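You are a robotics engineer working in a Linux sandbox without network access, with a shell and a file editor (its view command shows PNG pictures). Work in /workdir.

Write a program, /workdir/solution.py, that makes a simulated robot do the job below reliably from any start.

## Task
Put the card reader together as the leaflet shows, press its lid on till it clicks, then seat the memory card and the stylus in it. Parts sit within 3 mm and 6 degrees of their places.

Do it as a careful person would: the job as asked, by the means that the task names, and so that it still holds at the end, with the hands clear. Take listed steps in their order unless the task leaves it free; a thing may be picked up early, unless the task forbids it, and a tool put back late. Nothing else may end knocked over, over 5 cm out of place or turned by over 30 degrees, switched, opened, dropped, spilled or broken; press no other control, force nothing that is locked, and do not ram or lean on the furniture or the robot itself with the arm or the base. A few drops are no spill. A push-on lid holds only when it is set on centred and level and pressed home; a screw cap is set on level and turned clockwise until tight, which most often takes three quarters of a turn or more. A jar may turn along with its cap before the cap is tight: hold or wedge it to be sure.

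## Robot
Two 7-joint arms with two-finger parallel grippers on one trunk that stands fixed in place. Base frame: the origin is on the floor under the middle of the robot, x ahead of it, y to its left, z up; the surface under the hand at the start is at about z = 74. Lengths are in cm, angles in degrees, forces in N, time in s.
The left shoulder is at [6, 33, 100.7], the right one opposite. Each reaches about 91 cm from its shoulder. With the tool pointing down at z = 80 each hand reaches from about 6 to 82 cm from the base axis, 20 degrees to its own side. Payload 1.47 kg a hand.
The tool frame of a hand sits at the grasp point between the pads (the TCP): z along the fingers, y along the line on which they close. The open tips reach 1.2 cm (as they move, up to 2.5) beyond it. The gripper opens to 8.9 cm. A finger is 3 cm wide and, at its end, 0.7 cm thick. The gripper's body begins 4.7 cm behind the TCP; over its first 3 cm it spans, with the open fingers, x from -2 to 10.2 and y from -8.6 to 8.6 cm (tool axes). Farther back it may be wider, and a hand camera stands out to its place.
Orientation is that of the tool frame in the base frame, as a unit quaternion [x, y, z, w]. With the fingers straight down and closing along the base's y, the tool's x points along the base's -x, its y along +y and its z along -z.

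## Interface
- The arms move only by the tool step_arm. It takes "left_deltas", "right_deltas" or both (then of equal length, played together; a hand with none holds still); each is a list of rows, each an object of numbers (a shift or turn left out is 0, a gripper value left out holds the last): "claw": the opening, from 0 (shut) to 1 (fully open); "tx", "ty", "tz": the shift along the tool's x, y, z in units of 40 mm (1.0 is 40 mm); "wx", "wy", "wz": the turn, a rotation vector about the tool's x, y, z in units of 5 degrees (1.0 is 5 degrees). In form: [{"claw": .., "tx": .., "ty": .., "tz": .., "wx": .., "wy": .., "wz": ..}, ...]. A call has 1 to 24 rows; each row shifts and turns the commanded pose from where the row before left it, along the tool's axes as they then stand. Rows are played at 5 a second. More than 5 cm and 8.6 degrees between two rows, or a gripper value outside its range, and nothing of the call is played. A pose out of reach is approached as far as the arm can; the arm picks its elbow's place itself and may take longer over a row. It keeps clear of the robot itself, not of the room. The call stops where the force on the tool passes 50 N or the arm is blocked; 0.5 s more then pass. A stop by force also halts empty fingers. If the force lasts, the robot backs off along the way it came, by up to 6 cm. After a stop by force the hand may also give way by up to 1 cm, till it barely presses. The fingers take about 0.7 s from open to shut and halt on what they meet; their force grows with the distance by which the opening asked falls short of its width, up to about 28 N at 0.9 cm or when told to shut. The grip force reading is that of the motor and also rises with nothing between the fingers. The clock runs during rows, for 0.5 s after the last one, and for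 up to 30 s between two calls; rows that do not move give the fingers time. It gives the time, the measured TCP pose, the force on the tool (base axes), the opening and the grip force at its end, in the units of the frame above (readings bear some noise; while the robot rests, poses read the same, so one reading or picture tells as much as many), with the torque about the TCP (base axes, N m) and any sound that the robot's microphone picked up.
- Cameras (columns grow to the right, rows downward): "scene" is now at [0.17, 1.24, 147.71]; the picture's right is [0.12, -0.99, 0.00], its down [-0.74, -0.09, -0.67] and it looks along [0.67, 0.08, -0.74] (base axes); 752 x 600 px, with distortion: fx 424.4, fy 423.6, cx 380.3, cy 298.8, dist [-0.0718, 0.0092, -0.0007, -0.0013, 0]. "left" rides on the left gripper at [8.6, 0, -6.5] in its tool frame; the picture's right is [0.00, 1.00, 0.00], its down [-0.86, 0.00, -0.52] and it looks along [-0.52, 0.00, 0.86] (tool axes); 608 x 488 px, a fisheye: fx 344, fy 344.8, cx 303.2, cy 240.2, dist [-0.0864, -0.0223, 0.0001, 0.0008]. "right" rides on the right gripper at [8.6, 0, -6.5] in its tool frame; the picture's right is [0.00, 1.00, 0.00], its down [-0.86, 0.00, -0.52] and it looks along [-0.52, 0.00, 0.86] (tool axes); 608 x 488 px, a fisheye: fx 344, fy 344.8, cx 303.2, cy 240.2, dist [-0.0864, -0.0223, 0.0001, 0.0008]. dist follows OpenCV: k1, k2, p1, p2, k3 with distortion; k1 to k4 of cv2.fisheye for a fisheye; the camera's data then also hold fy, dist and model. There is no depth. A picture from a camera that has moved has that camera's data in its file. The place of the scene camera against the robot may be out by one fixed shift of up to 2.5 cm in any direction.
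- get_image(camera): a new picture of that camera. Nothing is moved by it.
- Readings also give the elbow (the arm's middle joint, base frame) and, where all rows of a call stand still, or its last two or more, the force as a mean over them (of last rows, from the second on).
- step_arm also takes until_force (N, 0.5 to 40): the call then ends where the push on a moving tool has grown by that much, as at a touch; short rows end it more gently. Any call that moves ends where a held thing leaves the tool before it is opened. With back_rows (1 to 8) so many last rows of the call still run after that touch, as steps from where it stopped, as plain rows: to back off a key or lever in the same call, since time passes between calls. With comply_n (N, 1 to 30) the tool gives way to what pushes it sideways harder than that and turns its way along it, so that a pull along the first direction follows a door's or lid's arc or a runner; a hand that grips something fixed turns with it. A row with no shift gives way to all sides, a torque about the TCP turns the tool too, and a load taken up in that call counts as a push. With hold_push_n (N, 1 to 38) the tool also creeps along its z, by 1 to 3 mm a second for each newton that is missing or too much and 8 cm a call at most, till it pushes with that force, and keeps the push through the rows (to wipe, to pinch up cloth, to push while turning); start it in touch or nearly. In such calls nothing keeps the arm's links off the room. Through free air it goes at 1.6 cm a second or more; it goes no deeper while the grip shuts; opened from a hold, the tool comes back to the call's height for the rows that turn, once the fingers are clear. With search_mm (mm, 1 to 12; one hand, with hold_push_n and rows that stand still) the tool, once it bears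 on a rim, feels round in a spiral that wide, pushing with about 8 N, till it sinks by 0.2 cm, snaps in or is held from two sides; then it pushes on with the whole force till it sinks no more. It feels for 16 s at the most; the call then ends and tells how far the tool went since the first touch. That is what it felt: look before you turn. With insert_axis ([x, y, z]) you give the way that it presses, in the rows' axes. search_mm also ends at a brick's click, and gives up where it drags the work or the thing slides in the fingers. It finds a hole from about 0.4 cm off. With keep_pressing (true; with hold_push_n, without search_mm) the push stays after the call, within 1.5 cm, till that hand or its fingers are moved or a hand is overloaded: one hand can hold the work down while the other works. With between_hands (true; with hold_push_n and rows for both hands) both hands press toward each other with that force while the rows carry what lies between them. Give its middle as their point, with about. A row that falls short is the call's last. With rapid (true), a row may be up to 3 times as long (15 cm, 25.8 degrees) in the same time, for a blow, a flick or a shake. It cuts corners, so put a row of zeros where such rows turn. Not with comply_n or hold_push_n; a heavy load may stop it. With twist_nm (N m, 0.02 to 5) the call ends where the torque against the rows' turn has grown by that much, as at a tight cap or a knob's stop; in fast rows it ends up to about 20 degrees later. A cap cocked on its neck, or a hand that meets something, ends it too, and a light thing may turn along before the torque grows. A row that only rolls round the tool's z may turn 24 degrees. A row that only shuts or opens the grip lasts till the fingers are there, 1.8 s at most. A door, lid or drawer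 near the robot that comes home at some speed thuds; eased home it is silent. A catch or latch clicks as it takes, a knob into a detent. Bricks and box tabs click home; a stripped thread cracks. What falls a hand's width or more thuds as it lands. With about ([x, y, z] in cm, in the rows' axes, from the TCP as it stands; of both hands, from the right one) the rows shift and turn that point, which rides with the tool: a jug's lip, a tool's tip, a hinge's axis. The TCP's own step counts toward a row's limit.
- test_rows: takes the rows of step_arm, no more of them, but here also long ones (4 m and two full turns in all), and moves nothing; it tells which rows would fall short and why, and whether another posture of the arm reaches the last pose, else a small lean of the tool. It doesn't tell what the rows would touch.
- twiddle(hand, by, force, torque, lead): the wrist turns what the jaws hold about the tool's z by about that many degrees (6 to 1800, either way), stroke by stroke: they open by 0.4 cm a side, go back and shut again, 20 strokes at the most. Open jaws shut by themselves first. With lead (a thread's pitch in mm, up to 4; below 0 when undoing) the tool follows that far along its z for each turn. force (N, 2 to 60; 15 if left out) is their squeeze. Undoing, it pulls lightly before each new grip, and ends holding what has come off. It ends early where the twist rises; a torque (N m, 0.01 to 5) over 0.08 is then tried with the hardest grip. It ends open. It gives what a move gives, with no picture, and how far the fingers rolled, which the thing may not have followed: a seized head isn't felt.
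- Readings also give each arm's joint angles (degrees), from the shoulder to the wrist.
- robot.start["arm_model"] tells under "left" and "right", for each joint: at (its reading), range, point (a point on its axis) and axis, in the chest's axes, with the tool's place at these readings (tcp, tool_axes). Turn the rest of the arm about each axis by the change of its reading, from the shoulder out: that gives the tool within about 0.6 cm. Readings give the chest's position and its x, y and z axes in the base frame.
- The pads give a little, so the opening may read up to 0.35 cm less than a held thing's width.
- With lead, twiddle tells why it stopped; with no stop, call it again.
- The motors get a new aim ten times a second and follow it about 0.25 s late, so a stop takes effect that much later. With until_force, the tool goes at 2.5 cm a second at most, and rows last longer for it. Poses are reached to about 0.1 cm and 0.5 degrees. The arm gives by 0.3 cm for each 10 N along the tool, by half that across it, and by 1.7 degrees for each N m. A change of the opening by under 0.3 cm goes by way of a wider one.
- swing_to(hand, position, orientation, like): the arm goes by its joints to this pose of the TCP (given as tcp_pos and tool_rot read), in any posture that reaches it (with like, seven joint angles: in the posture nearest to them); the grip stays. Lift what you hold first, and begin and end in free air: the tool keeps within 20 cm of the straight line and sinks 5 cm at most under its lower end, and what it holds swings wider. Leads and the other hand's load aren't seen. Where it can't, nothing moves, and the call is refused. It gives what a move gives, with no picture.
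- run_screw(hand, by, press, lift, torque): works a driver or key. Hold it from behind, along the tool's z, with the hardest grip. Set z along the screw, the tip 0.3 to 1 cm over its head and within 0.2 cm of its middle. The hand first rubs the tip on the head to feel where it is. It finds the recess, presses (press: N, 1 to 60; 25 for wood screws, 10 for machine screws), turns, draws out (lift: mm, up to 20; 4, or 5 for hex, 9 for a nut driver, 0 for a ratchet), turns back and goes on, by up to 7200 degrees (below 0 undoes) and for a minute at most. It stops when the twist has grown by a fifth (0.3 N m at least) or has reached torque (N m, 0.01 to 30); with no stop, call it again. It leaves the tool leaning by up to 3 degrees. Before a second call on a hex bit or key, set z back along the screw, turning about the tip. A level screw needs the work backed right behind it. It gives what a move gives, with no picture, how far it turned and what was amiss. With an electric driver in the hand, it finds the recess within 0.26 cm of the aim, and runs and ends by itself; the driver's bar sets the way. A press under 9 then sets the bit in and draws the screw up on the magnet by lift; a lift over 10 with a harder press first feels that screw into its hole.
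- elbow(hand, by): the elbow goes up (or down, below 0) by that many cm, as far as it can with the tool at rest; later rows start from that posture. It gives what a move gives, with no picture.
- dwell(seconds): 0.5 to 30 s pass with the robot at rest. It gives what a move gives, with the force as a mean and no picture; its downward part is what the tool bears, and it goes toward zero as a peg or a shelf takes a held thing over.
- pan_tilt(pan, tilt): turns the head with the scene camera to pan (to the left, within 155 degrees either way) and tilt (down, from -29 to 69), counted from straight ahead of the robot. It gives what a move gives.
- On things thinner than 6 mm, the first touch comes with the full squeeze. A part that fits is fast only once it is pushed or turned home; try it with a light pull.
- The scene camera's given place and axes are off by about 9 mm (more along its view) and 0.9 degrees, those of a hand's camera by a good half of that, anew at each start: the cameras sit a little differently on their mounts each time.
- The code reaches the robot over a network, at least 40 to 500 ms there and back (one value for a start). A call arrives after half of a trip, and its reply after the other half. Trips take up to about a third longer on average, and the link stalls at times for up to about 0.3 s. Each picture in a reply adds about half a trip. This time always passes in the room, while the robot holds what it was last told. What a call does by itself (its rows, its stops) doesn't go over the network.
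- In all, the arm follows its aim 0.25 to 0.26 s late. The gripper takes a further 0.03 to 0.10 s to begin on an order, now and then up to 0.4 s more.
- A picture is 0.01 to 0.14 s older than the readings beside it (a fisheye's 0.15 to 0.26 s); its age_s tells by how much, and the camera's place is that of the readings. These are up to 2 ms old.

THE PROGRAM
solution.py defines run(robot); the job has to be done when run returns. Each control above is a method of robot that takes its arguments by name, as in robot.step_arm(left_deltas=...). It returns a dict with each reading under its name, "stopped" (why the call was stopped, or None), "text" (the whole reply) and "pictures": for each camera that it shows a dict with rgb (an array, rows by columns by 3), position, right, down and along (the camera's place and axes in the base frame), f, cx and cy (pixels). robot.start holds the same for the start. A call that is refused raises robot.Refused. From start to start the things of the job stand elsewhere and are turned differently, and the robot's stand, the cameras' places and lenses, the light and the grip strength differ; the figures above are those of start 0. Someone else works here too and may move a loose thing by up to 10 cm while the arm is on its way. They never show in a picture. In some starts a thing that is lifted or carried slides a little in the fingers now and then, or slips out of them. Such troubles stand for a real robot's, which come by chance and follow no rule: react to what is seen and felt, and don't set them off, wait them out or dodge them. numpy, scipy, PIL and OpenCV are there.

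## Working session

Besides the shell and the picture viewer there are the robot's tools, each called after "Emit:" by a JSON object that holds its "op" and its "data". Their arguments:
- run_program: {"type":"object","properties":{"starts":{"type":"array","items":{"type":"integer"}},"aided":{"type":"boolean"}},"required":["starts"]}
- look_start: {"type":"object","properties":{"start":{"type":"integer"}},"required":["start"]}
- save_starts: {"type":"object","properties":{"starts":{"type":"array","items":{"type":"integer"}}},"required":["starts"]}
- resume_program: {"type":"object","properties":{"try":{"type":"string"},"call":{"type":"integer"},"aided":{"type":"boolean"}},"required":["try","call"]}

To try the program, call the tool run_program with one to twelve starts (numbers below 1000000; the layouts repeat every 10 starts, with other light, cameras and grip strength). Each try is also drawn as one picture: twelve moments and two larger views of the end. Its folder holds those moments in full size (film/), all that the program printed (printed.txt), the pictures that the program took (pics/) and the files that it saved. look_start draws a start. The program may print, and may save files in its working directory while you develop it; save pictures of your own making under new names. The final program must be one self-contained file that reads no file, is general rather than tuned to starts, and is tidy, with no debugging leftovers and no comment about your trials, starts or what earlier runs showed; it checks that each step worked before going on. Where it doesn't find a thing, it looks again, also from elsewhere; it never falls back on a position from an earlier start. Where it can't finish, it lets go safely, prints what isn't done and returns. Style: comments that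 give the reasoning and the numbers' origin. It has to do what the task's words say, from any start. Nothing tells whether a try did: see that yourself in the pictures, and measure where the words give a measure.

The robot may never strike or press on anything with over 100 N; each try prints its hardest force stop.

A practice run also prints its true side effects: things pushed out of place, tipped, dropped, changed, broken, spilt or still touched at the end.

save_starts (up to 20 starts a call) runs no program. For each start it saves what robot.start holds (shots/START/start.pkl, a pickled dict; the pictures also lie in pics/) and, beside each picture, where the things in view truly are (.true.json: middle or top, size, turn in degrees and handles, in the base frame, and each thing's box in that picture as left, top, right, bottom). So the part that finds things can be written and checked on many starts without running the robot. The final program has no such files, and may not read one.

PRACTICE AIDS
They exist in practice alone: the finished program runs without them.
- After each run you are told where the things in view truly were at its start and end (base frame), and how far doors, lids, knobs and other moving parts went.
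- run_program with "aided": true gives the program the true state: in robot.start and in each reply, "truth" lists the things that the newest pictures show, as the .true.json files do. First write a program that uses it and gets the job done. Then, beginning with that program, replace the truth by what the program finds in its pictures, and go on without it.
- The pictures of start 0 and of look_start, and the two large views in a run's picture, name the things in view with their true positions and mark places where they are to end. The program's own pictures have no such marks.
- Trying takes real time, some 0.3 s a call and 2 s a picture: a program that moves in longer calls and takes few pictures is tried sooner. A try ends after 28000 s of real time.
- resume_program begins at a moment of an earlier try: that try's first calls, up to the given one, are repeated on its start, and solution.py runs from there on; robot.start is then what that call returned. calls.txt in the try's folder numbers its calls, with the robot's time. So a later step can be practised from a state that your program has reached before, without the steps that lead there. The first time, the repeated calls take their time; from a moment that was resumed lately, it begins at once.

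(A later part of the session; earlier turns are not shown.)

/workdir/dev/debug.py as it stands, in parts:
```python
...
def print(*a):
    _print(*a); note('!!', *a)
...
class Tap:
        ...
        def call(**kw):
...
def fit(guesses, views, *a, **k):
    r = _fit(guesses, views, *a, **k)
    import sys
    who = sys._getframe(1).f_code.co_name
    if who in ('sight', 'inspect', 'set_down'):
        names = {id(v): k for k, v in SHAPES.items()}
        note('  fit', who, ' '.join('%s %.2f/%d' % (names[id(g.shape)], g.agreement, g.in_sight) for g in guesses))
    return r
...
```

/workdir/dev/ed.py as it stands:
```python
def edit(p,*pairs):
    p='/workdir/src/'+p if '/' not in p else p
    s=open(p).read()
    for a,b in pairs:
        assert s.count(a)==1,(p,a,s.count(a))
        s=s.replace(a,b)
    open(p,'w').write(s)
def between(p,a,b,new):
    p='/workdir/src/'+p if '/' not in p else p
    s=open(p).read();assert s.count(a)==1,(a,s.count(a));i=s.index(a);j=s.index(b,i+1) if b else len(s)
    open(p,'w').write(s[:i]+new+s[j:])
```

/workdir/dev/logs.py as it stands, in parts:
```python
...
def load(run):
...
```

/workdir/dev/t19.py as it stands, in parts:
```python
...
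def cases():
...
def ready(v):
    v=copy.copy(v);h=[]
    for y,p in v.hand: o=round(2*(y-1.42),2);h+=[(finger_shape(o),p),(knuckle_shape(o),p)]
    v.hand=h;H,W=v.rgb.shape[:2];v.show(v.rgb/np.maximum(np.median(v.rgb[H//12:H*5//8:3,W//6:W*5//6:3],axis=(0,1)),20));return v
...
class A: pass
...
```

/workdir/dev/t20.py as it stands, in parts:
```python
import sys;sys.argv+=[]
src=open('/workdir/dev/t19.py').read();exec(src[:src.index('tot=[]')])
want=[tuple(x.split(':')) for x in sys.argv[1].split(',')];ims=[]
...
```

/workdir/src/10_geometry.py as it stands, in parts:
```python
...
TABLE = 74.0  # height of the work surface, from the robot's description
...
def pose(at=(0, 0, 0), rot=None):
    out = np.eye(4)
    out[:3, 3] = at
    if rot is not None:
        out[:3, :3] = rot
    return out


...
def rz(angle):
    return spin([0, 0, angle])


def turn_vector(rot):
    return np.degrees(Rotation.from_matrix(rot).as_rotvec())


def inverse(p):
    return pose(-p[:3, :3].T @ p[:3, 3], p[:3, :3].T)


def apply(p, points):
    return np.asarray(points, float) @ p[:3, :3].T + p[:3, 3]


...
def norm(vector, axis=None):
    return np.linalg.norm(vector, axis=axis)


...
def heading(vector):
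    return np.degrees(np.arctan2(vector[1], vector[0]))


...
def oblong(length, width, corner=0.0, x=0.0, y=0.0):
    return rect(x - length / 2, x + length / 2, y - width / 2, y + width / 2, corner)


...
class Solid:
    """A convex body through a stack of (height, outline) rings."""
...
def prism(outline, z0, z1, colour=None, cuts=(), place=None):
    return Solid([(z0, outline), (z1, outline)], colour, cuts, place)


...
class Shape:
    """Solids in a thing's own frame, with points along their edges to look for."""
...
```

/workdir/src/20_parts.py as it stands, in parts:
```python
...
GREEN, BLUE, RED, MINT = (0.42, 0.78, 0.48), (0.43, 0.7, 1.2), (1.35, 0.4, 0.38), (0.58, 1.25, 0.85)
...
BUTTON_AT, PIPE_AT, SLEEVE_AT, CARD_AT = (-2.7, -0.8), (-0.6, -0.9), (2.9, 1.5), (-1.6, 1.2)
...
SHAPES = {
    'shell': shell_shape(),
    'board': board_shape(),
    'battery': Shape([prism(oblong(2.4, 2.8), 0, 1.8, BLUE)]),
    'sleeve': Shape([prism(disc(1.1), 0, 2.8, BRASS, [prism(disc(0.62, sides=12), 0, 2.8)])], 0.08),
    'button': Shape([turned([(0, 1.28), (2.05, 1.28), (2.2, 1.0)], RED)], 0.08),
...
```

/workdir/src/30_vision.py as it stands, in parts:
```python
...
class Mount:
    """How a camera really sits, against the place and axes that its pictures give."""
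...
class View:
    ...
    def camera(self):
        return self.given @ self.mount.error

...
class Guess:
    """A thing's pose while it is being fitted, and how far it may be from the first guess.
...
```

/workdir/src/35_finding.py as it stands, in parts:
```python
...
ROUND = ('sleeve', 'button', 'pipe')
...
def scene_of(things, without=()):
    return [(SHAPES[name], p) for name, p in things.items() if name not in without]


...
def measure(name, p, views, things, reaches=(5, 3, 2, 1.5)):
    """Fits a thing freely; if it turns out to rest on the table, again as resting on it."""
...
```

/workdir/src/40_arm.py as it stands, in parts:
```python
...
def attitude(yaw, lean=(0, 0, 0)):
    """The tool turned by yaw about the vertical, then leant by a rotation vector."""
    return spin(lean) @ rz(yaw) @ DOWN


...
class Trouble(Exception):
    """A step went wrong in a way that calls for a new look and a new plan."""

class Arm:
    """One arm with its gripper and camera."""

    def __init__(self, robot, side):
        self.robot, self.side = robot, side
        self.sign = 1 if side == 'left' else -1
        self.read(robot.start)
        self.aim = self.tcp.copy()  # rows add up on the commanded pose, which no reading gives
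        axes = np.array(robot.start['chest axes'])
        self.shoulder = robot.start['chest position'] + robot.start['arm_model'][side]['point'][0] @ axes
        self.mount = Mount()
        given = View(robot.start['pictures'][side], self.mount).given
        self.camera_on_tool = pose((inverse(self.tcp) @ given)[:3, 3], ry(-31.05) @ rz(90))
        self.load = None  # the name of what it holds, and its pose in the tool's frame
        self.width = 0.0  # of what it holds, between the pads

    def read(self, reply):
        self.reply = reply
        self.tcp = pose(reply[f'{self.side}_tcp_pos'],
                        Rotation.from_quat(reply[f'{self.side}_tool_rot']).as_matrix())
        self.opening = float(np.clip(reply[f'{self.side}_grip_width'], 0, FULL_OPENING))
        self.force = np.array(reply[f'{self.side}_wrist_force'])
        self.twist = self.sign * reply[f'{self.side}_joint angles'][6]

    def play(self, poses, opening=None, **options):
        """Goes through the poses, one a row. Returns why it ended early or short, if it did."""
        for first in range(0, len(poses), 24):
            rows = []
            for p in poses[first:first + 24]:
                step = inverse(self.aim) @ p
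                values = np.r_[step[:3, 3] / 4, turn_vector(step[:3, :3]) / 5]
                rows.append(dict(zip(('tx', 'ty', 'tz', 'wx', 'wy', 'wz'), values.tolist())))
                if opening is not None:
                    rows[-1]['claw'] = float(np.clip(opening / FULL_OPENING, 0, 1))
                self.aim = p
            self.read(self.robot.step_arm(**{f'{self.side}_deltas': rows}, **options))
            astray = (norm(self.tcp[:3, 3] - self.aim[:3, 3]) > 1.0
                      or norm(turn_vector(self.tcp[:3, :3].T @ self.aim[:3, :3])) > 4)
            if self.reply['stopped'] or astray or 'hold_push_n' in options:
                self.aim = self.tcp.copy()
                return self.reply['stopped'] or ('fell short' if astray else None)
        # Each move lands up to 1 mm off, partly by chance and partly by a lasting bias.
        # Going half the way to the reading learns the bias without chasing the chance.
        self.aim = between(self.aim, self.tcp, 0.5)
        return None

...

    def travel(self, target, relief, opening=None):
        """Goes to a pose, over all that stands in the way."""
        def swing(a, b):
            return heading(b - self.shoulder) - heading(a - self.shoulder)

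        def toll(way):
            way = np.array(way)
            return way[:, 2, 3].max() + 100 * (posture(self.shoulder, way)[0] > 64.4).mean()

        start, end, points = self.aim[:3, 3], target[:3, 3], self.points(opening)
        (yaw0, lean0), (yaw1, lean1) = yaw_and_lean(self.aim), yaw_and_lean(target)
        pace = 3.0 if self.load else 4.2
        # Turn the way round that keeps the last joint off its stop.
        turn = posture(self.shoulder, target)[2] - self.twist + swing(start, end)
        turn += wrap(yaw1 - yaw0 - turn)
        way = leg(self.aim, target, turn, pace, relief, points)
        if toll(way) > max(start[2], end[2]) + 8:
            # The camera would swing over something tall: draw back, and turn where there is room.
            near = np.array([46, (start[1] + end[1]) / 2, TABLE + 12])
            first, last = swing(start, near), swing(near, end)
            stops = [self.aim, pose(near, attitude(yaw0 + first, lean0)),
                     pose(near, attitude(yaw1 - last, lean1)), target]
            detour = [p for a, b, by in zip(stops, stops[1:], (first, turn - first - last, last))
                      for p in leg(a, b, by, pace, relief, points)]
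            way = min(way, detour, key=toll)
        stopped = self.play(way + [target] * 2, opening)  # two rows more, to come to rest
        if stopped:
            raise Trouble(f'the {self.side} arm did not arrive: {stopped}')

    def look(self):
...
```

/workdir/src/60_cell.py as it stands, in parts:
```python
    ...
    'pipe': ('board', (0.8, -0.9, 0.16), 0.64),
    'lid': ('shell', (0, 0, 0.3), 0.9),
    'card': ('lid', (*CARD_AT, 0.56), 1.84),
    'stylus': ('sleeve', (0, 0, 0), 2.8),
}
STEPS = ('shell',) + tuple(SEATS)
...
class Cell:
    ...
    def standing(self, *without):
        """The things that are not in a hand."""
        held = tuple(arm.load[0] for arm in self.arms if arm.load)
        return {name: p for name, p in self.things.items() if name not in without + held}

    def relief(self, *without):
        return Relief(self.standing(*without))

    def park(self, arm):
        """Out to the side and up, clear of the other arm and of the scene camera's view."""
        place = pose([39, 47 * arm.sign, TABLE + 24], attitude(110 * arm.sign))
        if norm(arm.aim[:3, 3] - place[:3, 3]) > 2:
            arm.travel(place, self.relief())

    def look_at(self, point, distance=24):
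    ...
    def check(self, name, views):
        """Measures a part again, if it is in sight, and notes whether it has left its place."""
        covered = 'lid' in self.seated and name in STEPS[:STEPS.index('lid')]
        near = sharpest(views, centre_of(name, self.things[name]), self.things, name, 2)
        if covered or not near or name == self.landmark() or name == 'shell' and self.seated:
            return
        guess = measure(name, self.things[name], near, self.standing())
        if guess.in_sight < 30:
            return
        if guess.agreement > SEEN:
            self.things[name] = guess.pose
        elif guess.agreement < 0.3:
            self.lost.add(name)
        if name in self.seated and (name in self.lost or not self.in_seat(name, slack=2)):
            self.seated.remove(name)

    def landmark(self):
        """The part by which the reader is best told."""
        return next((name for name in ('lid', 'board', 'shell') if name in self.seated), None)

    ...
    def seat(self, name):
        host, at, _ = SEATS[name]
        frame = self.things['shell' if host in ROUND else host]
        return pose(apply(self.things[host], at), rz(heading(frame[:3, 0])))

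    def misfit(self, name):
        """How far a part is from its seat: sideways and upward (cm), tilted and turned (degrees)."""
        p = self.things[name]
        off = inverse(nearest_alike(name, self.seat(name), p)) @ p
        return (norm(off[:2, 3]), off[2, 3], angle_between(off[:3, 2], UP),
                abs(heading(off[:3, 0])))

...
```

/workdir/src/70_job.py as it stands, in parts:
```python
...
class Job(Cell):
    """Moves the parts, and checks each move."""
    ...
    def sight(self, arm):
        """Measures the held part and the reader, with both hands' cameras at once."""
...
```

View /tmp/a.png

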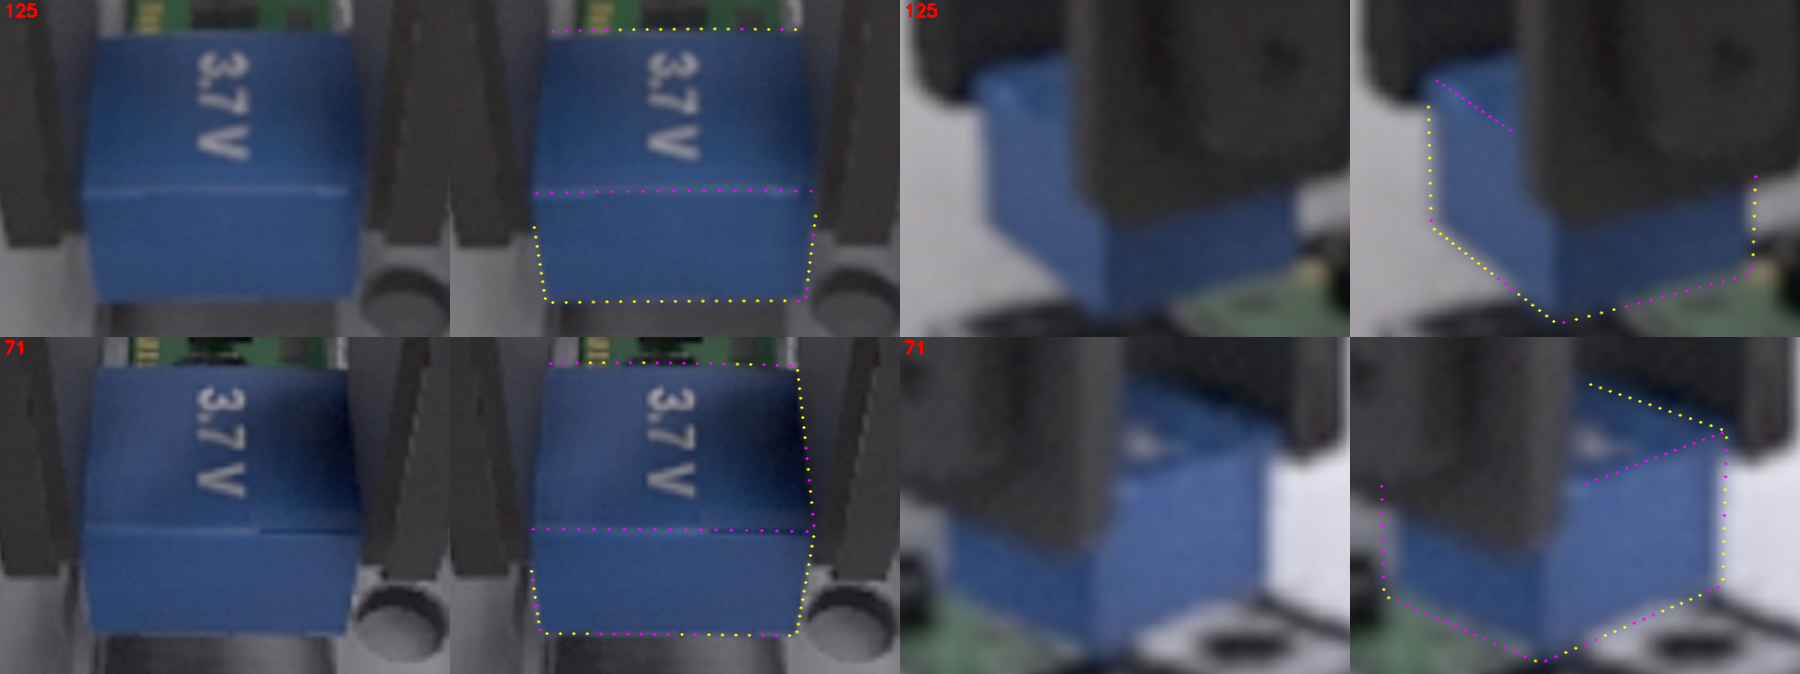

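```bash
cd /workdir; cat > dev/t21.py <<'E'
src=open('/workdir/dev/t19.py').read();exec(src[:src.index('tot=[]')])
def bat(c,b):
    if not b: return Shape([prism(oblong(2.4,2.8,c),0,1.8,BLUE)])
    return Shape([Solid([(0,oblong(2.4-2*b,2.8-2*b,c*.7)),(b,oblong(2.4,2.8,c)),(1.8-b,oblong(2.4,2.8,c)),(1.8,oblong(2.4-2*b,2.8-2*b,c*.7))],BLUE)])
for c,b in ((0,0),(.1,0),(.15,0),(.1,.06),(.14,.1)):
  SHAPES['battery']=bat(c,b);res=[]
  for run,n,(name,ih),a,b_,t in cases():
    if name!='battery':continue
    a,b_=ready(a),ready(b_)
    job=Job.__new__(Job);arm=A();arm.width=2.8;job.arms=[arm];job.things={k_:p.copy() for k_,p in a.things.items()};job.seated=list(a.seated);job.lost=set()
    arm.load=(name,ih);arm.tcp=a.tool;bb=copy.copy(b_);bb.hand=b_.hand+a.hand;bb.mount=Mount(b_.mount.error,.15,.2);job.both_views=lambda arm:[a,bb]
    job.sight(arm);e=inverse(a.tool@ih)@a.tool@arm.load[1];ft=10*(a.tool@ih)[:3,:3]@e[:3,3]@a.tool[:3,:3]
    g=Guess(SHAPES[name],a.tool@arm.load[1],[.001]*6);fit([g],[a,bb],(1.5,),scene_of(job.standing()))
    res.append('%5.1f %4.1f %4.1f a%.2f|'%(*ft,g.agreement))
  print(c,b,*res)
E
OMP_NUM_THREADS=1 python dev/t21.py
```

```text
0 0   1.2 -0.1  0.3 a0.60|  -1.8  0.1  0.9 a0.67|   0.2  0.7 -0.3 a0.63|  -2.6  0.6  1.4 a0.58|  -0.1 -0.1 -0.7 a0.52|
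0.1 0   0.9  0.2  0.5 a0.63|  -1.6  0.1  0.7 a0.71|  -0.0  0.5 -0.2 a0.65|  -2.1  0.6  0.9 a0.65|  -0.2  0.1 -0.5 a0.60|
0.15 0   1.0  0.3  0.4 a0.63|  -1.5  0.2  0.6 a0.70|  -0.2  0.3 -0.1 a0.65|  -1.9  0.6  0.8 a0.63|   1.9  0.1 -0.8 a0.61|
0.1 0.06   0.8  0.2  0.2 a0.86|  -1.0  0.1  0.2 a0.84|  -0.5  0.3 -0.3 a0.80|  -1.3  0.7  0.1 a0.76|  -0.1  0.2  0.0 a0.77|
0.14 0.1   0.8  0.4  0.1 a0.77|  -0.9  0.1  0.0 a0.67|  -0.6  0.3 -0.3 a0.75|  -0.8  0.7 -0.6 a0.76|  -0.0  0.1 -0.2 a0.73|
```

```bash
cd /workdir/dev; python - <<'E'
from ed import *
edit('20_parts.py',("""    'battery': Shape([prism(oblong(2.4, 2.8), 0, 1.8, BLUE)]),
""","""    'battery': Shape([Solid([(z, oblong(2.4 - b, 2.8 - b, 0.11 - b / 4)) for z, b in
                             ((0, 0.14), (0.07, 0), (1.73, 0), (1.8, 0.14))], BLUE)]),
"""))
E
cd /workdir; for s in 0 1 3 8; do echo "== $s"; grep -v '^\[20\]   ' runs/010_start$s/notes.txt | grep -A22 -m1 'advance lid' | cut -c1-220; done
```

```text
== 0
[255] == advance lid lost set() t 592
[255] plan lid ('left', 'w5.60', 'cost 3.8', 'final', 'tilt 0->0', 'goal [40.2   4.08 74.23] y1.3 t0.0') cpu 1
[264] picked lid [72.26 12.45 74.  ] y-98.1 t0.0 w 5.60 vs plan mm[ 0.   0.  -0.5] deg[0. 0. 0.]
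[269]  watcher [ -0.02 -14.19  11.79] tool y [-0.02  1.    0.  ] twist -159 -71
[272]   fit sight lid 0.61/817 shell 0.48/442 battery 0.63/85
[272]  sight held mm[ 1.4  0.4 -0.1] deg[ 0.4 -0.1  0. ] reader mm[-0.8  0.8 -0.1] deg[ 0.   0.  -0.1] home [39.98  4.14 77.64]
[272]  watcher [ -0.02 -14.19  11.79] tool y [-0.02  1.   -0.01] twist -159 -71
[274]    stop {'until_force': 3.0} [39.96  4.09 78.16] F [0.9, -0.2, 1.4] w 5.6 stopped in row 11 (left hand): touch
[274]  inserted at [39.96  4.09 78.16]
[280]  watcher [  9.91 -10.02  11.71] tool y [-0.02  1.    0.  ] twist -158 -49
[282]    stop {'until_force': 3.0} [40.14  4.15 79.56] F [0.0, 0.4, 0.4] w 3.57 stopped in row 13 (left hand): touch
[283]    TEXT ['heard: snap']
[283]    stop {'hold_push_n': 12} [40.24  4.08 79.44] F [-1.8, 0.7, 11.7] w 3.64 
[284]    stop {'hold_push_n': 24} [40.36  3.99 79.39] F [-2.9, 2.5, 23.1] w 3.75 
[285]    stop {'hold_push_n': 36} [40.5   3.9  79.33] F [-5.1, 3.1, 35.1] w 3.89 
[286]    stop {} [40.54  3.97 79.45] F [-0.5, 0.4, 3.3] w 3.56 stopped in row 2 (left hand): the held thing left the tool
[287] pressed lid False
[289]   fit inspect lid 0.71/931 shell 0.45/145 battery 0.00/0
[289] inspect lid False [0.31 0.27 0.19 0.76] lost set() seated ['shell', 'board', 'battery', 'sleeve', 'pipe', 'button']
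[289] == advance lid lost set() t 678
[289] plan lid ('right', 'w5.60', 'cost 3.4', 'final', 'tilt 0->0', 'goal [40.44  4.23 74.31] y1.9 t0.0') cpu 1
[298] picked lid [40.35  3.94 74.48] y1.3 t0.2 w 5.60 vs plan mm[-0.  -0.   0.5] deg[0. 0. 0.]
[302]  watcher [ 0.07 14.25 11.69] tool y [-0.03  1.    0.  ] twist 125 46
== 1
[204] == advance lid lost set() t 480
[204] plan lid ('left', 'w5.60', 'cost 3.4', 'final', 'tilt 0->0', 'goal [41.15 -4.11 74.36] y0.2 t0.0') cpu 1
[213] picked lid [73.76 42.94 73.99] y-2.8 t0.0 w 5.56 vs plan mm[-0.  -0.  -1.1] deg[-0. -0. -0.]
[218]  watcher [ -0.08 -14.14  11.72] tool y [ 0. -1. -0.] twist 13 -47
[221]   fit sight lid 0.66/827 shell 0.48/414 battery 0.57/125
[221]  sight held mm[-0.7 -0.1  0.2] deg[-0.2 -0.1 -0.1] reader mm[-0.4  1.6 -0.7] deg[-0.   0.1 -0.3] home [40.92 -4.08 77.81]
[221]  watcher [ -0.08 -14.14  11.72] tool y [-0. -1. -0.] twist 13 -47
[223]    stop {'until_force': 3.0} [41.02 -4.11 78.59] F [0.1, -0.3, -0.8] w 5.56 stopped in row 8 (left hand): touch
[225]    stop {'until_force': 3.0} [40.97 -4.03 78.21] F [0.2, 0.3, 0.4] w 5.56 stopped in row 12 (left hand): touch
[225]  inserted at [40.97 -4.03 78.21]
[231]  watcher [ 13.16 -13.14  14.05] tool y [-0. -1.  0.] twist 13 -62
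[233]    stop {'until_force': 3.0} [41.26 -4.07 79.59] F [0.1, 0.3, 0.3] w 3.62 stopped in row 12 (left hand): touch
[234]    stop {'hold_push_n': 12} [41.37 -4.15 79.5 ] F [-2.1, 1.6, 12.8] w 3.65 
[235]    TEXT ['heard: snap']
[235]    stop {'hold_push_n': 24} [41.51 -4.22 79.37] F [-4.5, 2.2, 22.7] w 3.77 
[236]    stop {'hold_push_n': 36} [41.72 -4.29 79.34] F [-6.7, 2.7, 35.7] w 3.79 
[237]    stop {} [41.2  -4.09 79.59] F [0.2, -0.5, 0.9] w 3.59 stopped in row 6 (left hand): the held thing left the tool
[238] pressed lid False
[240]   fit inspect lid 0.79/904 shell 0.52/143 battery 0.00/0
[240] inspect lid False [0.14 0.28 0.21 0.53] lost set() seated ['shell', 'board', 'battery', 'sleeve', 'button', 'pipe']
[240] == advance lid lost set() t 573
[240] plan lid ('left', 'w5.60', 'cost 3.4', 'final', 'tilt 0->0', 'goal [41.14 -3.85 74.3 ] y-0.6 t0.0') cpu 1
[249] picked lid [41.27 -4.13 74.63] y0.1 t0.8 w 5.62 vs plan mm[-0.  -0.   0.5] deg[0. 0. 0.]
== 3
[151] == advance lid lost set() t 340
[151] plan lid ('left', 'w5.60', 'cost 3.2', 'final', 'tilt 0->0', 'goal [44.96 -6.99 74.3 ] y-0.5 t0.0') cpu 1
[159] picked lid [58.64  6.52 73.99] y173.4 t0.0 w 5.60 vs plan mm[ 0.  -0.  -0.4] deg[0. 0. 0.]
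[163]  watcher [ 10.   -10.05  11.61] tool y [0.01 1.   0.  ] twist -97 -23
[166]   fit sight lid 0.73/927 shell 0.47/423 battery 0.49/83
[166]  sight held mm[ 1.3  0.6 -0.6] deg[ 0.1 -0.1  0. ] reader mm[ 1.5 -0.5 -0.8] deg[-0.  -0.   0.1] home [44.99 -7.1  77.69]
[166]  watcher [ 10.   -10.05  11.61] tool y [ 0.01  1.   -0.  ] twist -97 -23
[168]    stop {'until_force': 3.0} [44.95 -7.16 78.15] F [-0.1, -0.2, 1.0] w 5.6 stopped in row 11 (left hand): touch
[168]  inserted at [44.95 -7.16 78.15]
[171]  watcher [ 9.88 -9.93 11.16] tool y [0.01 1.   0.  ] twist -97 -23
[173]    stop {'until_force': 3.0} [45.14 -7.25 79.59] F [-0.9, 1.0, 1.0] w 3.61 stopped in row 13 (left hand): touch
[174]    stop {'hold_push_n': 12} [45.18 -7.34 79.51] F [-0.3, 1.0, 10.8] w 3.61 
[175]    TEXT ['heard: snap']
[175]    stop {'hold_push_n': 24} [45.22 -7.42 79.38] F [-1.8, 4.0, 23.3] w 3.72 
[176]    stop {'hold_push_n': 36} [45.29 -7.6  79.35] F [-2.2, 4.6, 35.7] w 3.8 
[177]    stop {} [45.33 -7.58 79.48] F [0.5, 0.1, 2.3] w 3.5 stopped in row 3 (left hand): the held thing left the tool
[178] pressed lid False
[180]   fit inspect lid 0.78/887 shell 0.33/114 battery 0.00/0
[180] inspect lid False [0.51 0.25 0.23 0.02] lost {'button'} seated ['shell', 'board', 'battery']
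[180] == advance sleeve lost {'button'} t 419
[180] plan sleeve None cpu 8
[180] plan lid ('left', 'w5.60', 'cost 7.0', '', 'tilt 0->0', 'goal [ 47. -24.  74.] y120.0 t0.0') cpu 3
[182] !! sleeve: the left arm did not arrive: fell short
== 8
[216] == advance lid lost set() t 608
[216] plan lid ('right', 'w5.60', 'cost 3.3', 'final', 'tilt 0->0', 'goal [43.87 -1.68 74.31] y-0.8 t0.0') cpu 1
[221] !! lid: the lid is not where it was
[225] == advance lid lost {'lid'} t 630
[225] search lid
[230]   found [52.05 20.8  74.  ] y60.8 t0.0 cpu 5
[230] == advance lid lost set() t 647
[230] plan lid ('left', 'w5.60', 'cost 3.5', 'final', 'tilt 0->0', 'goal [43.81 -1.68 74.31] y-1.3 t0.0') cpu 1
[237] picked lid [52.07 20.8  74.  ] y60.8 t0.0 w 5.61 vs plan mm[ 0.  0. -2.] deg[0. 0. 0.]
[241]  watcher [ -0.04 -14.08  11.72] tool y [ 0.02  1.   -0.  ] twist -141 -71
[244]   fit sight lid 0.60/840 shell 0.47/428 battery 0.57/85
[244]  sight held mm[-1.2  0.2 -0.2] deg[0.2 0.2 0. ] reader mm[ 1.2 -0.7 -0.6] deg[-0.  -0.1  0.4] home [44.03 -1.81 77.84]
[244]  watcher [ -0.04 -14.08  11.72] tool y [ 0.02  1.   -0.  ] twist -141 -71
[246]    stop {'until_force': 3.0} [44.04 -1.93 78.28] F [-0.2, 0.2, 0.2] w 5.61 stopped in row 11 (left hand): touch
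[246]  inserted at [44.04 -1.93 78.28]
[252]  watcher [  9.91 -10.04  11.66] tool y [0.01 1.   0.  ] twist -141 -66
[254]    stop {'until_force': 3.0} [43.97 -1.8  79.58] F [0.3, 0.2, 0.2] w 3.64 stopped in row 13 (left hand): touch
[255]    stop {'hold_push_n': 12} [44.17 -2.07 79.47] F [-1.4, 0.4, 11.2] w 3.68 
[256]    TEXT ['heard: snap']
[256]    stop {'hold_push_n': 24} [44.25 -2.15 79.29] F [-3.0, 2.9, 23.3] w 3.89 
[257]    stop {'hold_push_n': 36} [44.42 -2.22 79.22] F [-5.3, 4.8, 34.2] w 4.04 
[258]    stop {} [43.83 -1.75 79.93] F [-0.2, -0.5, 0.0] w 3.57 stopped in row 8 (left hand): the held thing left the tool
[259] pressed lid False
```

```bash
cd /workdir/dev; python - <<'E'
from ed import *
# ---- lid, stylus seats
edit('60_cell.py',
("'lid': ('shell', (0, 0, 0.3), 0.9),","'lid': ('shell', (0, 0, 0.6), 0.65),"),
("'stylus': ('sleeve', (0, 0, 0), 2.8),","'stylus': ('lid', (*SLEEVE_AT, -0.3), 2.8),"),
("""        frame = self.things['shell' if host in ROUND else host]
        return pose(apply(self.things[host], at), rz(heading(frame[:3, 0])))
""","""        return pose(apply(self.things[host], at), rz(heading(self.things[host][:3, 0])))
"""),
("""        covered = 'lid' in self.seated and name in STEPS[:STEPS.index('lid')]
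""","""        covered = name in STEPS[:STEPS.index('lid')] and name in self.seated and self.lid_is_on()
"""),
("""        guess = measure(name, self.things[name], near, self.standing())
        if guess.in_sight < 30:
""","""        guess = measure(name, self.things[name], near, self.standing())
        if guess.in_sight < 30:
"""),
("""    def landmark(self):
""","""    def lid_is_on(self):
        return 'lid' in self.standing(*self.lost) and max(self.misfit('lid')[:2]) < 1.5

    def landmark(self):
"""),
("""        place = pose([39, 47 * arm.sign, TABLE + 24], attitude(110 * arm.sign))
        if norm(arm.aim[:3, 3] - place[:3, 3]) > 2:
            arm.travel(place, self.relief())
""","""        if norm(arm.aim[:3, 3] - arm.home[:3, 3]) > 2:
            arm.travel(arm.home, self.relief())
            arm.unwind()
"""))
# ---- arm posture
edit('40_arm.py',
("""class Arm:
    \"\"\"One arm with its gripper and camera.\"\"\"
""","""class Arm:
    \"\"\"One arm with its gripper and camera.\"\"\"
    # With the second joint at 0, the first and third lie on one axis. There the arm can trade
    # turns between them almost without moving, so that is where it waits.
    HOME_JOINTS = [-32, 0, 0, 116, 0, 64, -90]
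"""),
("""        self.read(robot.start)
        self.aim""","""        self.home = pose([45.9, 57.9 * self.sign, 97.3], attitude(122 * self.sign))
        self.clicks = 0  # how many the microphone has picked up
        self.read(robot.start)
        self.aim"""),
("""        self.force = np.array(reply[f'{self.side}_wrist_force'])
        self.twist = self.sign * reply[f'{self.side}_joint angles'][6]
""","""        self.joints = reply[f'{self.side}_joint angles']
        self.twist = self.sign * self.joints[6]
        self.clicks += any(sound in reply.get('text', '') for sound in ('snap', 'click'))
"""),
("""                      or norm(turn_vector(self.tcp[:3, :3].T @ self.aim[:3, :3])) > 4)
""","""                      or norm(turn_vector(self.tcp[:3, :3].T @ self.aim[:3, :3])) > 4
                      or 'out of reach' in self.reply['text'])
"""),
("""    def travel(self, target, relief, opening=None):
        \"\"\"Goes to a pose, over all that stands in the way.\"\"\"
""","""    def change_posture(self, call, **arguments):
        try:
            self.read(call(hand=self.side, **arguments))
        except self.robot.Refused:  # nothing has moved, and the old posture has to do
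            return
        self.aim = self.tcp.copy()

    def unwind(self):
        \"\"\"At home: takes back the turns that the shoulder gathers on its ways.\"\"\"
        if abs(self.joints[2]) > 20 and not self.load:
            self.change_posture(self.robot.swing_to, position=self.home[:3, 3].tolist(),
                                orientation=Rotation.from_matrix(self.home[:3, :3]).as_quat().tolist(),
                                like=self.HOME_JOINTS)

    def travel(self, target, relief, opening=None):
        \"\"\"Goes to a pose. An elbow that has swung aside brings the shoulder to its stops.\"\"\"
        for _ in range(3):
            stopped = self.play(self.way_to(target, relief, opening), opening)
            if stopped not in (None, 'fell short'):
                break
            if stopped or abs(self.joints[2]) > 45 and target is not self.home:
                self.change_posture(self.robot.elbow, by=30)
            if not stopped:
                return
        raise Trouble(f'the {self.side} arm did not arrive: {stopped}')

    def way_to(self, target, relief, opening):
        \"\"\"Poses that lead to a target over all that stands in the way.\"\"\"
"""),
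("""        stopped = self.play(way + [target] * 2, opening)  # two rows more, to come to rest
        if stopped:
            raise Trouble(f'the {self.side} arm did not arrive: {stopped}')
""","""        return way + [target] * 2  # two rows more, to come to rest
"""))
E
cd /workdir; grep -h -i 'out of reach' runs/010_*/notes.txt | cut -c1-330 | sort | uniq -c | sort -rn | head -5
python - <<'E'
import pickle,numpy as np
for s in range(10):
    t=pickle.load(open(f'/workdir/dev/things{s}.pkl','rb'))
    print(s,' '.join('%s:%.0f'%(n,np.degrees(np.arccos(np.clip(t[n][2,2],-1,1)))) for n in ('shell','board','battery','sleeve','button','pipe','lid','card','stylus') if n in t))
E
```

```text
0 shell:0 board:0 battery:0 sleeve:0 button:0 pipe:0 lid:0 card:1 stylus:81
1 shell:0 board:0 battery:0 sleeve:0 button:0 pipe:0 lid:0 card:1 stylus:89
2 shell:0 board:0 battery:0 sleeve:0 button:0 pipe:0 lid:0 card:1 stylus:89
3 shell:0 board:16 battery:0 sleeve:0 button:0 pipe:0 lid:0 card:1 stylus:0
4 shell:0 board:12 battery:0 sleeve:2 button:0 pipe:0 lid:1 card:1 stylus:90
5 shell:0 board:0 battery:0 sleeve:0 button:0 pipe:0 lid:0 card:1 stylus:82
6 shell:0 board:0 battery:1 sleeve:0 button:0 pipe:0 lid:0 card:2 stylus:90
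7 shell:0 board:0 battery:0 sleeve:0 button:0 pipe:0 lid:0 card:1 stylus:90
8 shell:0 board:0 battery:0 sleeve:0 button:0 pipe:90 lid:0 card:8 stylus:77
9 shell:0 board:0 battery:0 sleeve:0 button:0 pipe:2 lid:0 card:1 stylus:104
```

```bash
cd /workdir; for r in 009_start6 010_start2; do echo "== $r"; grep -v '^\[20\]   ' runs/$r/notes.txt | grep -E 'picked|left the|sight held|advance' | cut -c1-170 | head -40; done
```

```text
== 009_start6
[20] == advance shell lost set() t 33
[28] picked shell [62.96 -3.25 73.91] y48.8 t0.0 w 5.01 vs plan mm[ 0.   0.  -0.9] deg[ 0.  0. -0.]
[36] == advance board lost set() t 110
[44] picked board [51.91 18.94 73.89] y-179.0 t0.0 w 0.79 vs plan mm[ 0.   0.  -0.1] deg[ 0. -0. -0.]
[51]  sight held mm[-1.   0.3  1. ] deg[-0.1  0.   0.3] reader mm[ 0.2  0.1 -0.1] deg[ 0.  -0.   0.2] home [43.37 -0.93 77.88]
[58] == advance battery lost set() t 160
[67] picked battery [50.31 10.71 73.93] y56.9 t0.0 w 2.82 vs plan mm[-0.   0.   1.3] deg[-0.  0. -0.]
[73]  sight held mm[-1.5 -0.4 -0.1] deg[0.3 1.4 0.3] reader mm[-1.8 -1.4 -0.4] deg[-0.1  0.  -1.5] home [49.37 -3.15 77.74]
[81] == advance sleeve lost set() t 201
[90] picked sleeve [ 54.99 -24.57  73.94] y-21.4 t0.0 w 1.08 vs plan mm[-0.   0.  -1.3] deg[  0.  -0. 135.]
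[92]    stop {} [ 52.98 -16.84  82.31] F [0.3, 0.4, 0.3] w 0.0 stopped in row 10 (right hand): the held thing left the tool
[92] !! sleeve: the right arm did not arrive: stopped in row 10 (right hand): the held thing left the tool; the commanded pose is now the measured one
[96] == advance sleeve lost {'sleeve'} t 248
[100] == advance sleeve lost set() t 248
[107] picked sleeve [ 54.32 -21.66  73.97] y-9.1 t0.0 w 1.04 vs plan mm[-0.  -0.  -0.1] deg[  0.  -0. -75.]
[114]  sight held mm[-0.1  0.7  0.8] deg[-0.3  0.1 -0. ] reader mm[ 0.1 -0.6  0. ] deg[-0.  -0.   0.3] home [49.13 -0.74 78.69]
[121] == advance button lost set() t 295
[130] picked button [ 40.58 -24.9   73.91] y10.4 t0.0 w 1.27 vs plan mm[-0.   0.   0.4] deg[  0.  -0. -90.]
[136]  sight held mm[-0.1 -3.4  5.1] deg[-4.9  0.1 -0. ] reader mm[0.8 1.1 0. ] deg[ 0.   0.  -0.1] home [43.49 -2.99 78.52]
[138]    stop {} [43.36 -3.07 83.73] F [0.8, -0.2, -0.1] w 0.0 stopped in row 9 (left hand): the held thing left the tool
[140] == advance button lost set() t 353
[145] == advance button lost {'button'} t 363
[150] == advance button lost {'button'} t 372
[155] == advance button lost set() t 376
[162] picked button [39.25 -3.99 74.5 ] y94.8 t82.6 w 1.32 vs plan mm[-0.5 -0.   0.1] deg[ 0. -0. -0.]
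[169]  sight held mm[-1.3  1.  -0.4] deg[ 0.6  8.9 -0.3] reader mm[ 1.4 -0.   0. ] deg[-0.  -0.   0.1] home [41.16 -2.98 78.03]
[171] !! button: the button left the fingers
[175] == advance button lost {'button'} t 430
[182] == advance button lost set() t 452
[190] picked button [49.06 -8.88 74.58] y96.0 t90.0 w 1.25 vs plan mm[-0.6 -0.   0. ] deg[0. 0. 0.]
[198] == advance button lost set() t 494
[205] picked button [ 44.41 -20.32  74.54] y52.0 t90.0 w 1.31 vs plan mm[ 0.5  0.  -0. ] deg[ 0. -0. -0.]
[211]  sight held mm[-0.   0.6 -0.8] deg[ 0.5 -0.7 -0.2] reader mm[ 1.  -0.8  0. ] deg[ 0.   0.  -0.1] home [41.47 -2.95 78.41]
[218] == advance pipe lost set() t 538
[226] picked pipe [ 64.01 -15.41  73.96] y-6.0 t0.0 w 1.03 vs plan mm[-0.   0.  -1.5] deg[   0.    0. -135.]
[228]    stop {} [49.24 -5.63 83.13] F [0.6, 1.1, 0.3] w 0.01 stopped in row 24 (right hand): the held thing left the tool
[228] !! pipe: the right arm did not arrive: stopped in row 24 (right hand): the held thing left the tool; the commanded pose is now the measured one
[232] == advance pipe lost {'pipe'} t 571
[236] == advance pipe lost set() t 571
[240] == advance pipe lost set() t 586
== 010_start2
[20] == advance shell lost set() t 31
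[28] picked stylus [72.44  4.84 75.76] y-140.6 t90.0 w 6.92 vs plan mm[-0.2 -0.4 -0. ] deg[-0. -0. -0.]
[37] == advance shell lost set() t 108
[44] picked shell [69.46  9.46 74.  ] y-122.1 t0.0 w 5.03 vs plan mm[ 0.  -0.  -0.6] deg[0. 0. 0.]
[53] == advance board lost set() t 141
[61] picked board [78.16 29.57 74.  ] y130.3 t0.0 w 0.81 vs plan mm[-0.   0.  -2.1] deg[-0. -0. -0.]
[65]    stop {} [ 39.99 -38.76  95.01] F [0.5, 0.3, -0.1] w 8.89 stopped in row 9 (left hand): the held thing left the tool
[65] !! board: the right arm did not arrive: stopped in row 9 (left hand): the held thing left the tool; the commanded pose is now the measured one
[69] == advance board lost {'board'} t 177
[75] == advance board lost set() t 191
[82] picked board [42.72 -0.5  75.33] y0.2 t12.2 w 0.82 vs plan mm[ 0.  -0.   0.3] deg[0. 0. 0.]
[88]  sight held mm[0.7 0.4 0.5] deg[0.3 0.  0.2] reader mm[ 0.4 -1.  -0. ] deg[0.  0.  0.7] home [42.88  1.2  78.02]
[95] == advance battery lost set() t 222
[105] == advance battery lost {'battery'} t 262
[109] == advance battery lost set() t 270
[117] picked battery [59.81 27.4  74.  ] y-152.1 t0.0 w 2.80 vs plan mm[-0.  -0.  -0.8] deg[0. 0. 0.]
[124]  sight held mm[0.9 0.5 0.6] deg[-0.3 -2.1  0.3] reader mm[-0.   0.   0.5] deg[-0.1  0.  -0.2] home [47.07 -1.23 78.19]
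[131] == advance sleeve lost set() t 318
[141] == advance sleeve lost set() t 338
[150] == advance sleeve lost set() t 352
[159] == advance sleeve lost set() t 366
[168] == advance sleeve lost set() t 380
[177] == advance sleeve lost set() t 394
[187] == advance sleeve lost set() t 412
[196] == advance sleeve lost set() t 426
[205] == advance sleeve lost set() t 439
[214] == advance sleeve lost set() t 453
[224] == advance sleeve lost set() t 474
[234] == advance sleeve lost set() t 493
[243] == advance sleeve lost set() t 508
[253] == advance sleeve lost set() t 528
```

```bash
cd /workdir; python - <<'E'
import pickle,glob,collections,re
c=collections.Counter()
for f in glob.glob('runs/010_*/log.pkl'):
    for e in pickle.load(open(f,'rb')):
        if e[0]=='call':
            for l in e[4]['text'].split('\n'):
                if 'reach' in l or 'short' in l or 'heard' in l: c[(e[2],re.sub(r'[-\d.]+','#',l)[:300])]+=1
for k,v in c.most_common(8): print(v,k)
print(e[4]['text'] if e[0]=='call' else '')
E
```

```text
41 ('step_arm', 'left hand out of reach, approached as far as the arm can: row # (row #: joint # at its end (# is at the shoulder); short by # cm and # degrees)')
16 ('step_arm', 'right hand out of reach, approached as far as the arm can: row # (row #: joint # at its end (# is at the shoulder); short by # cm and # degrees)')
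4 ('step_arm', 'heard: snap')
1 ('step_arm', "left hand out of reach, approached as far as the arm can: row # (row #: the arm would meet the robot's body; short by # cm and # degrees)")
```

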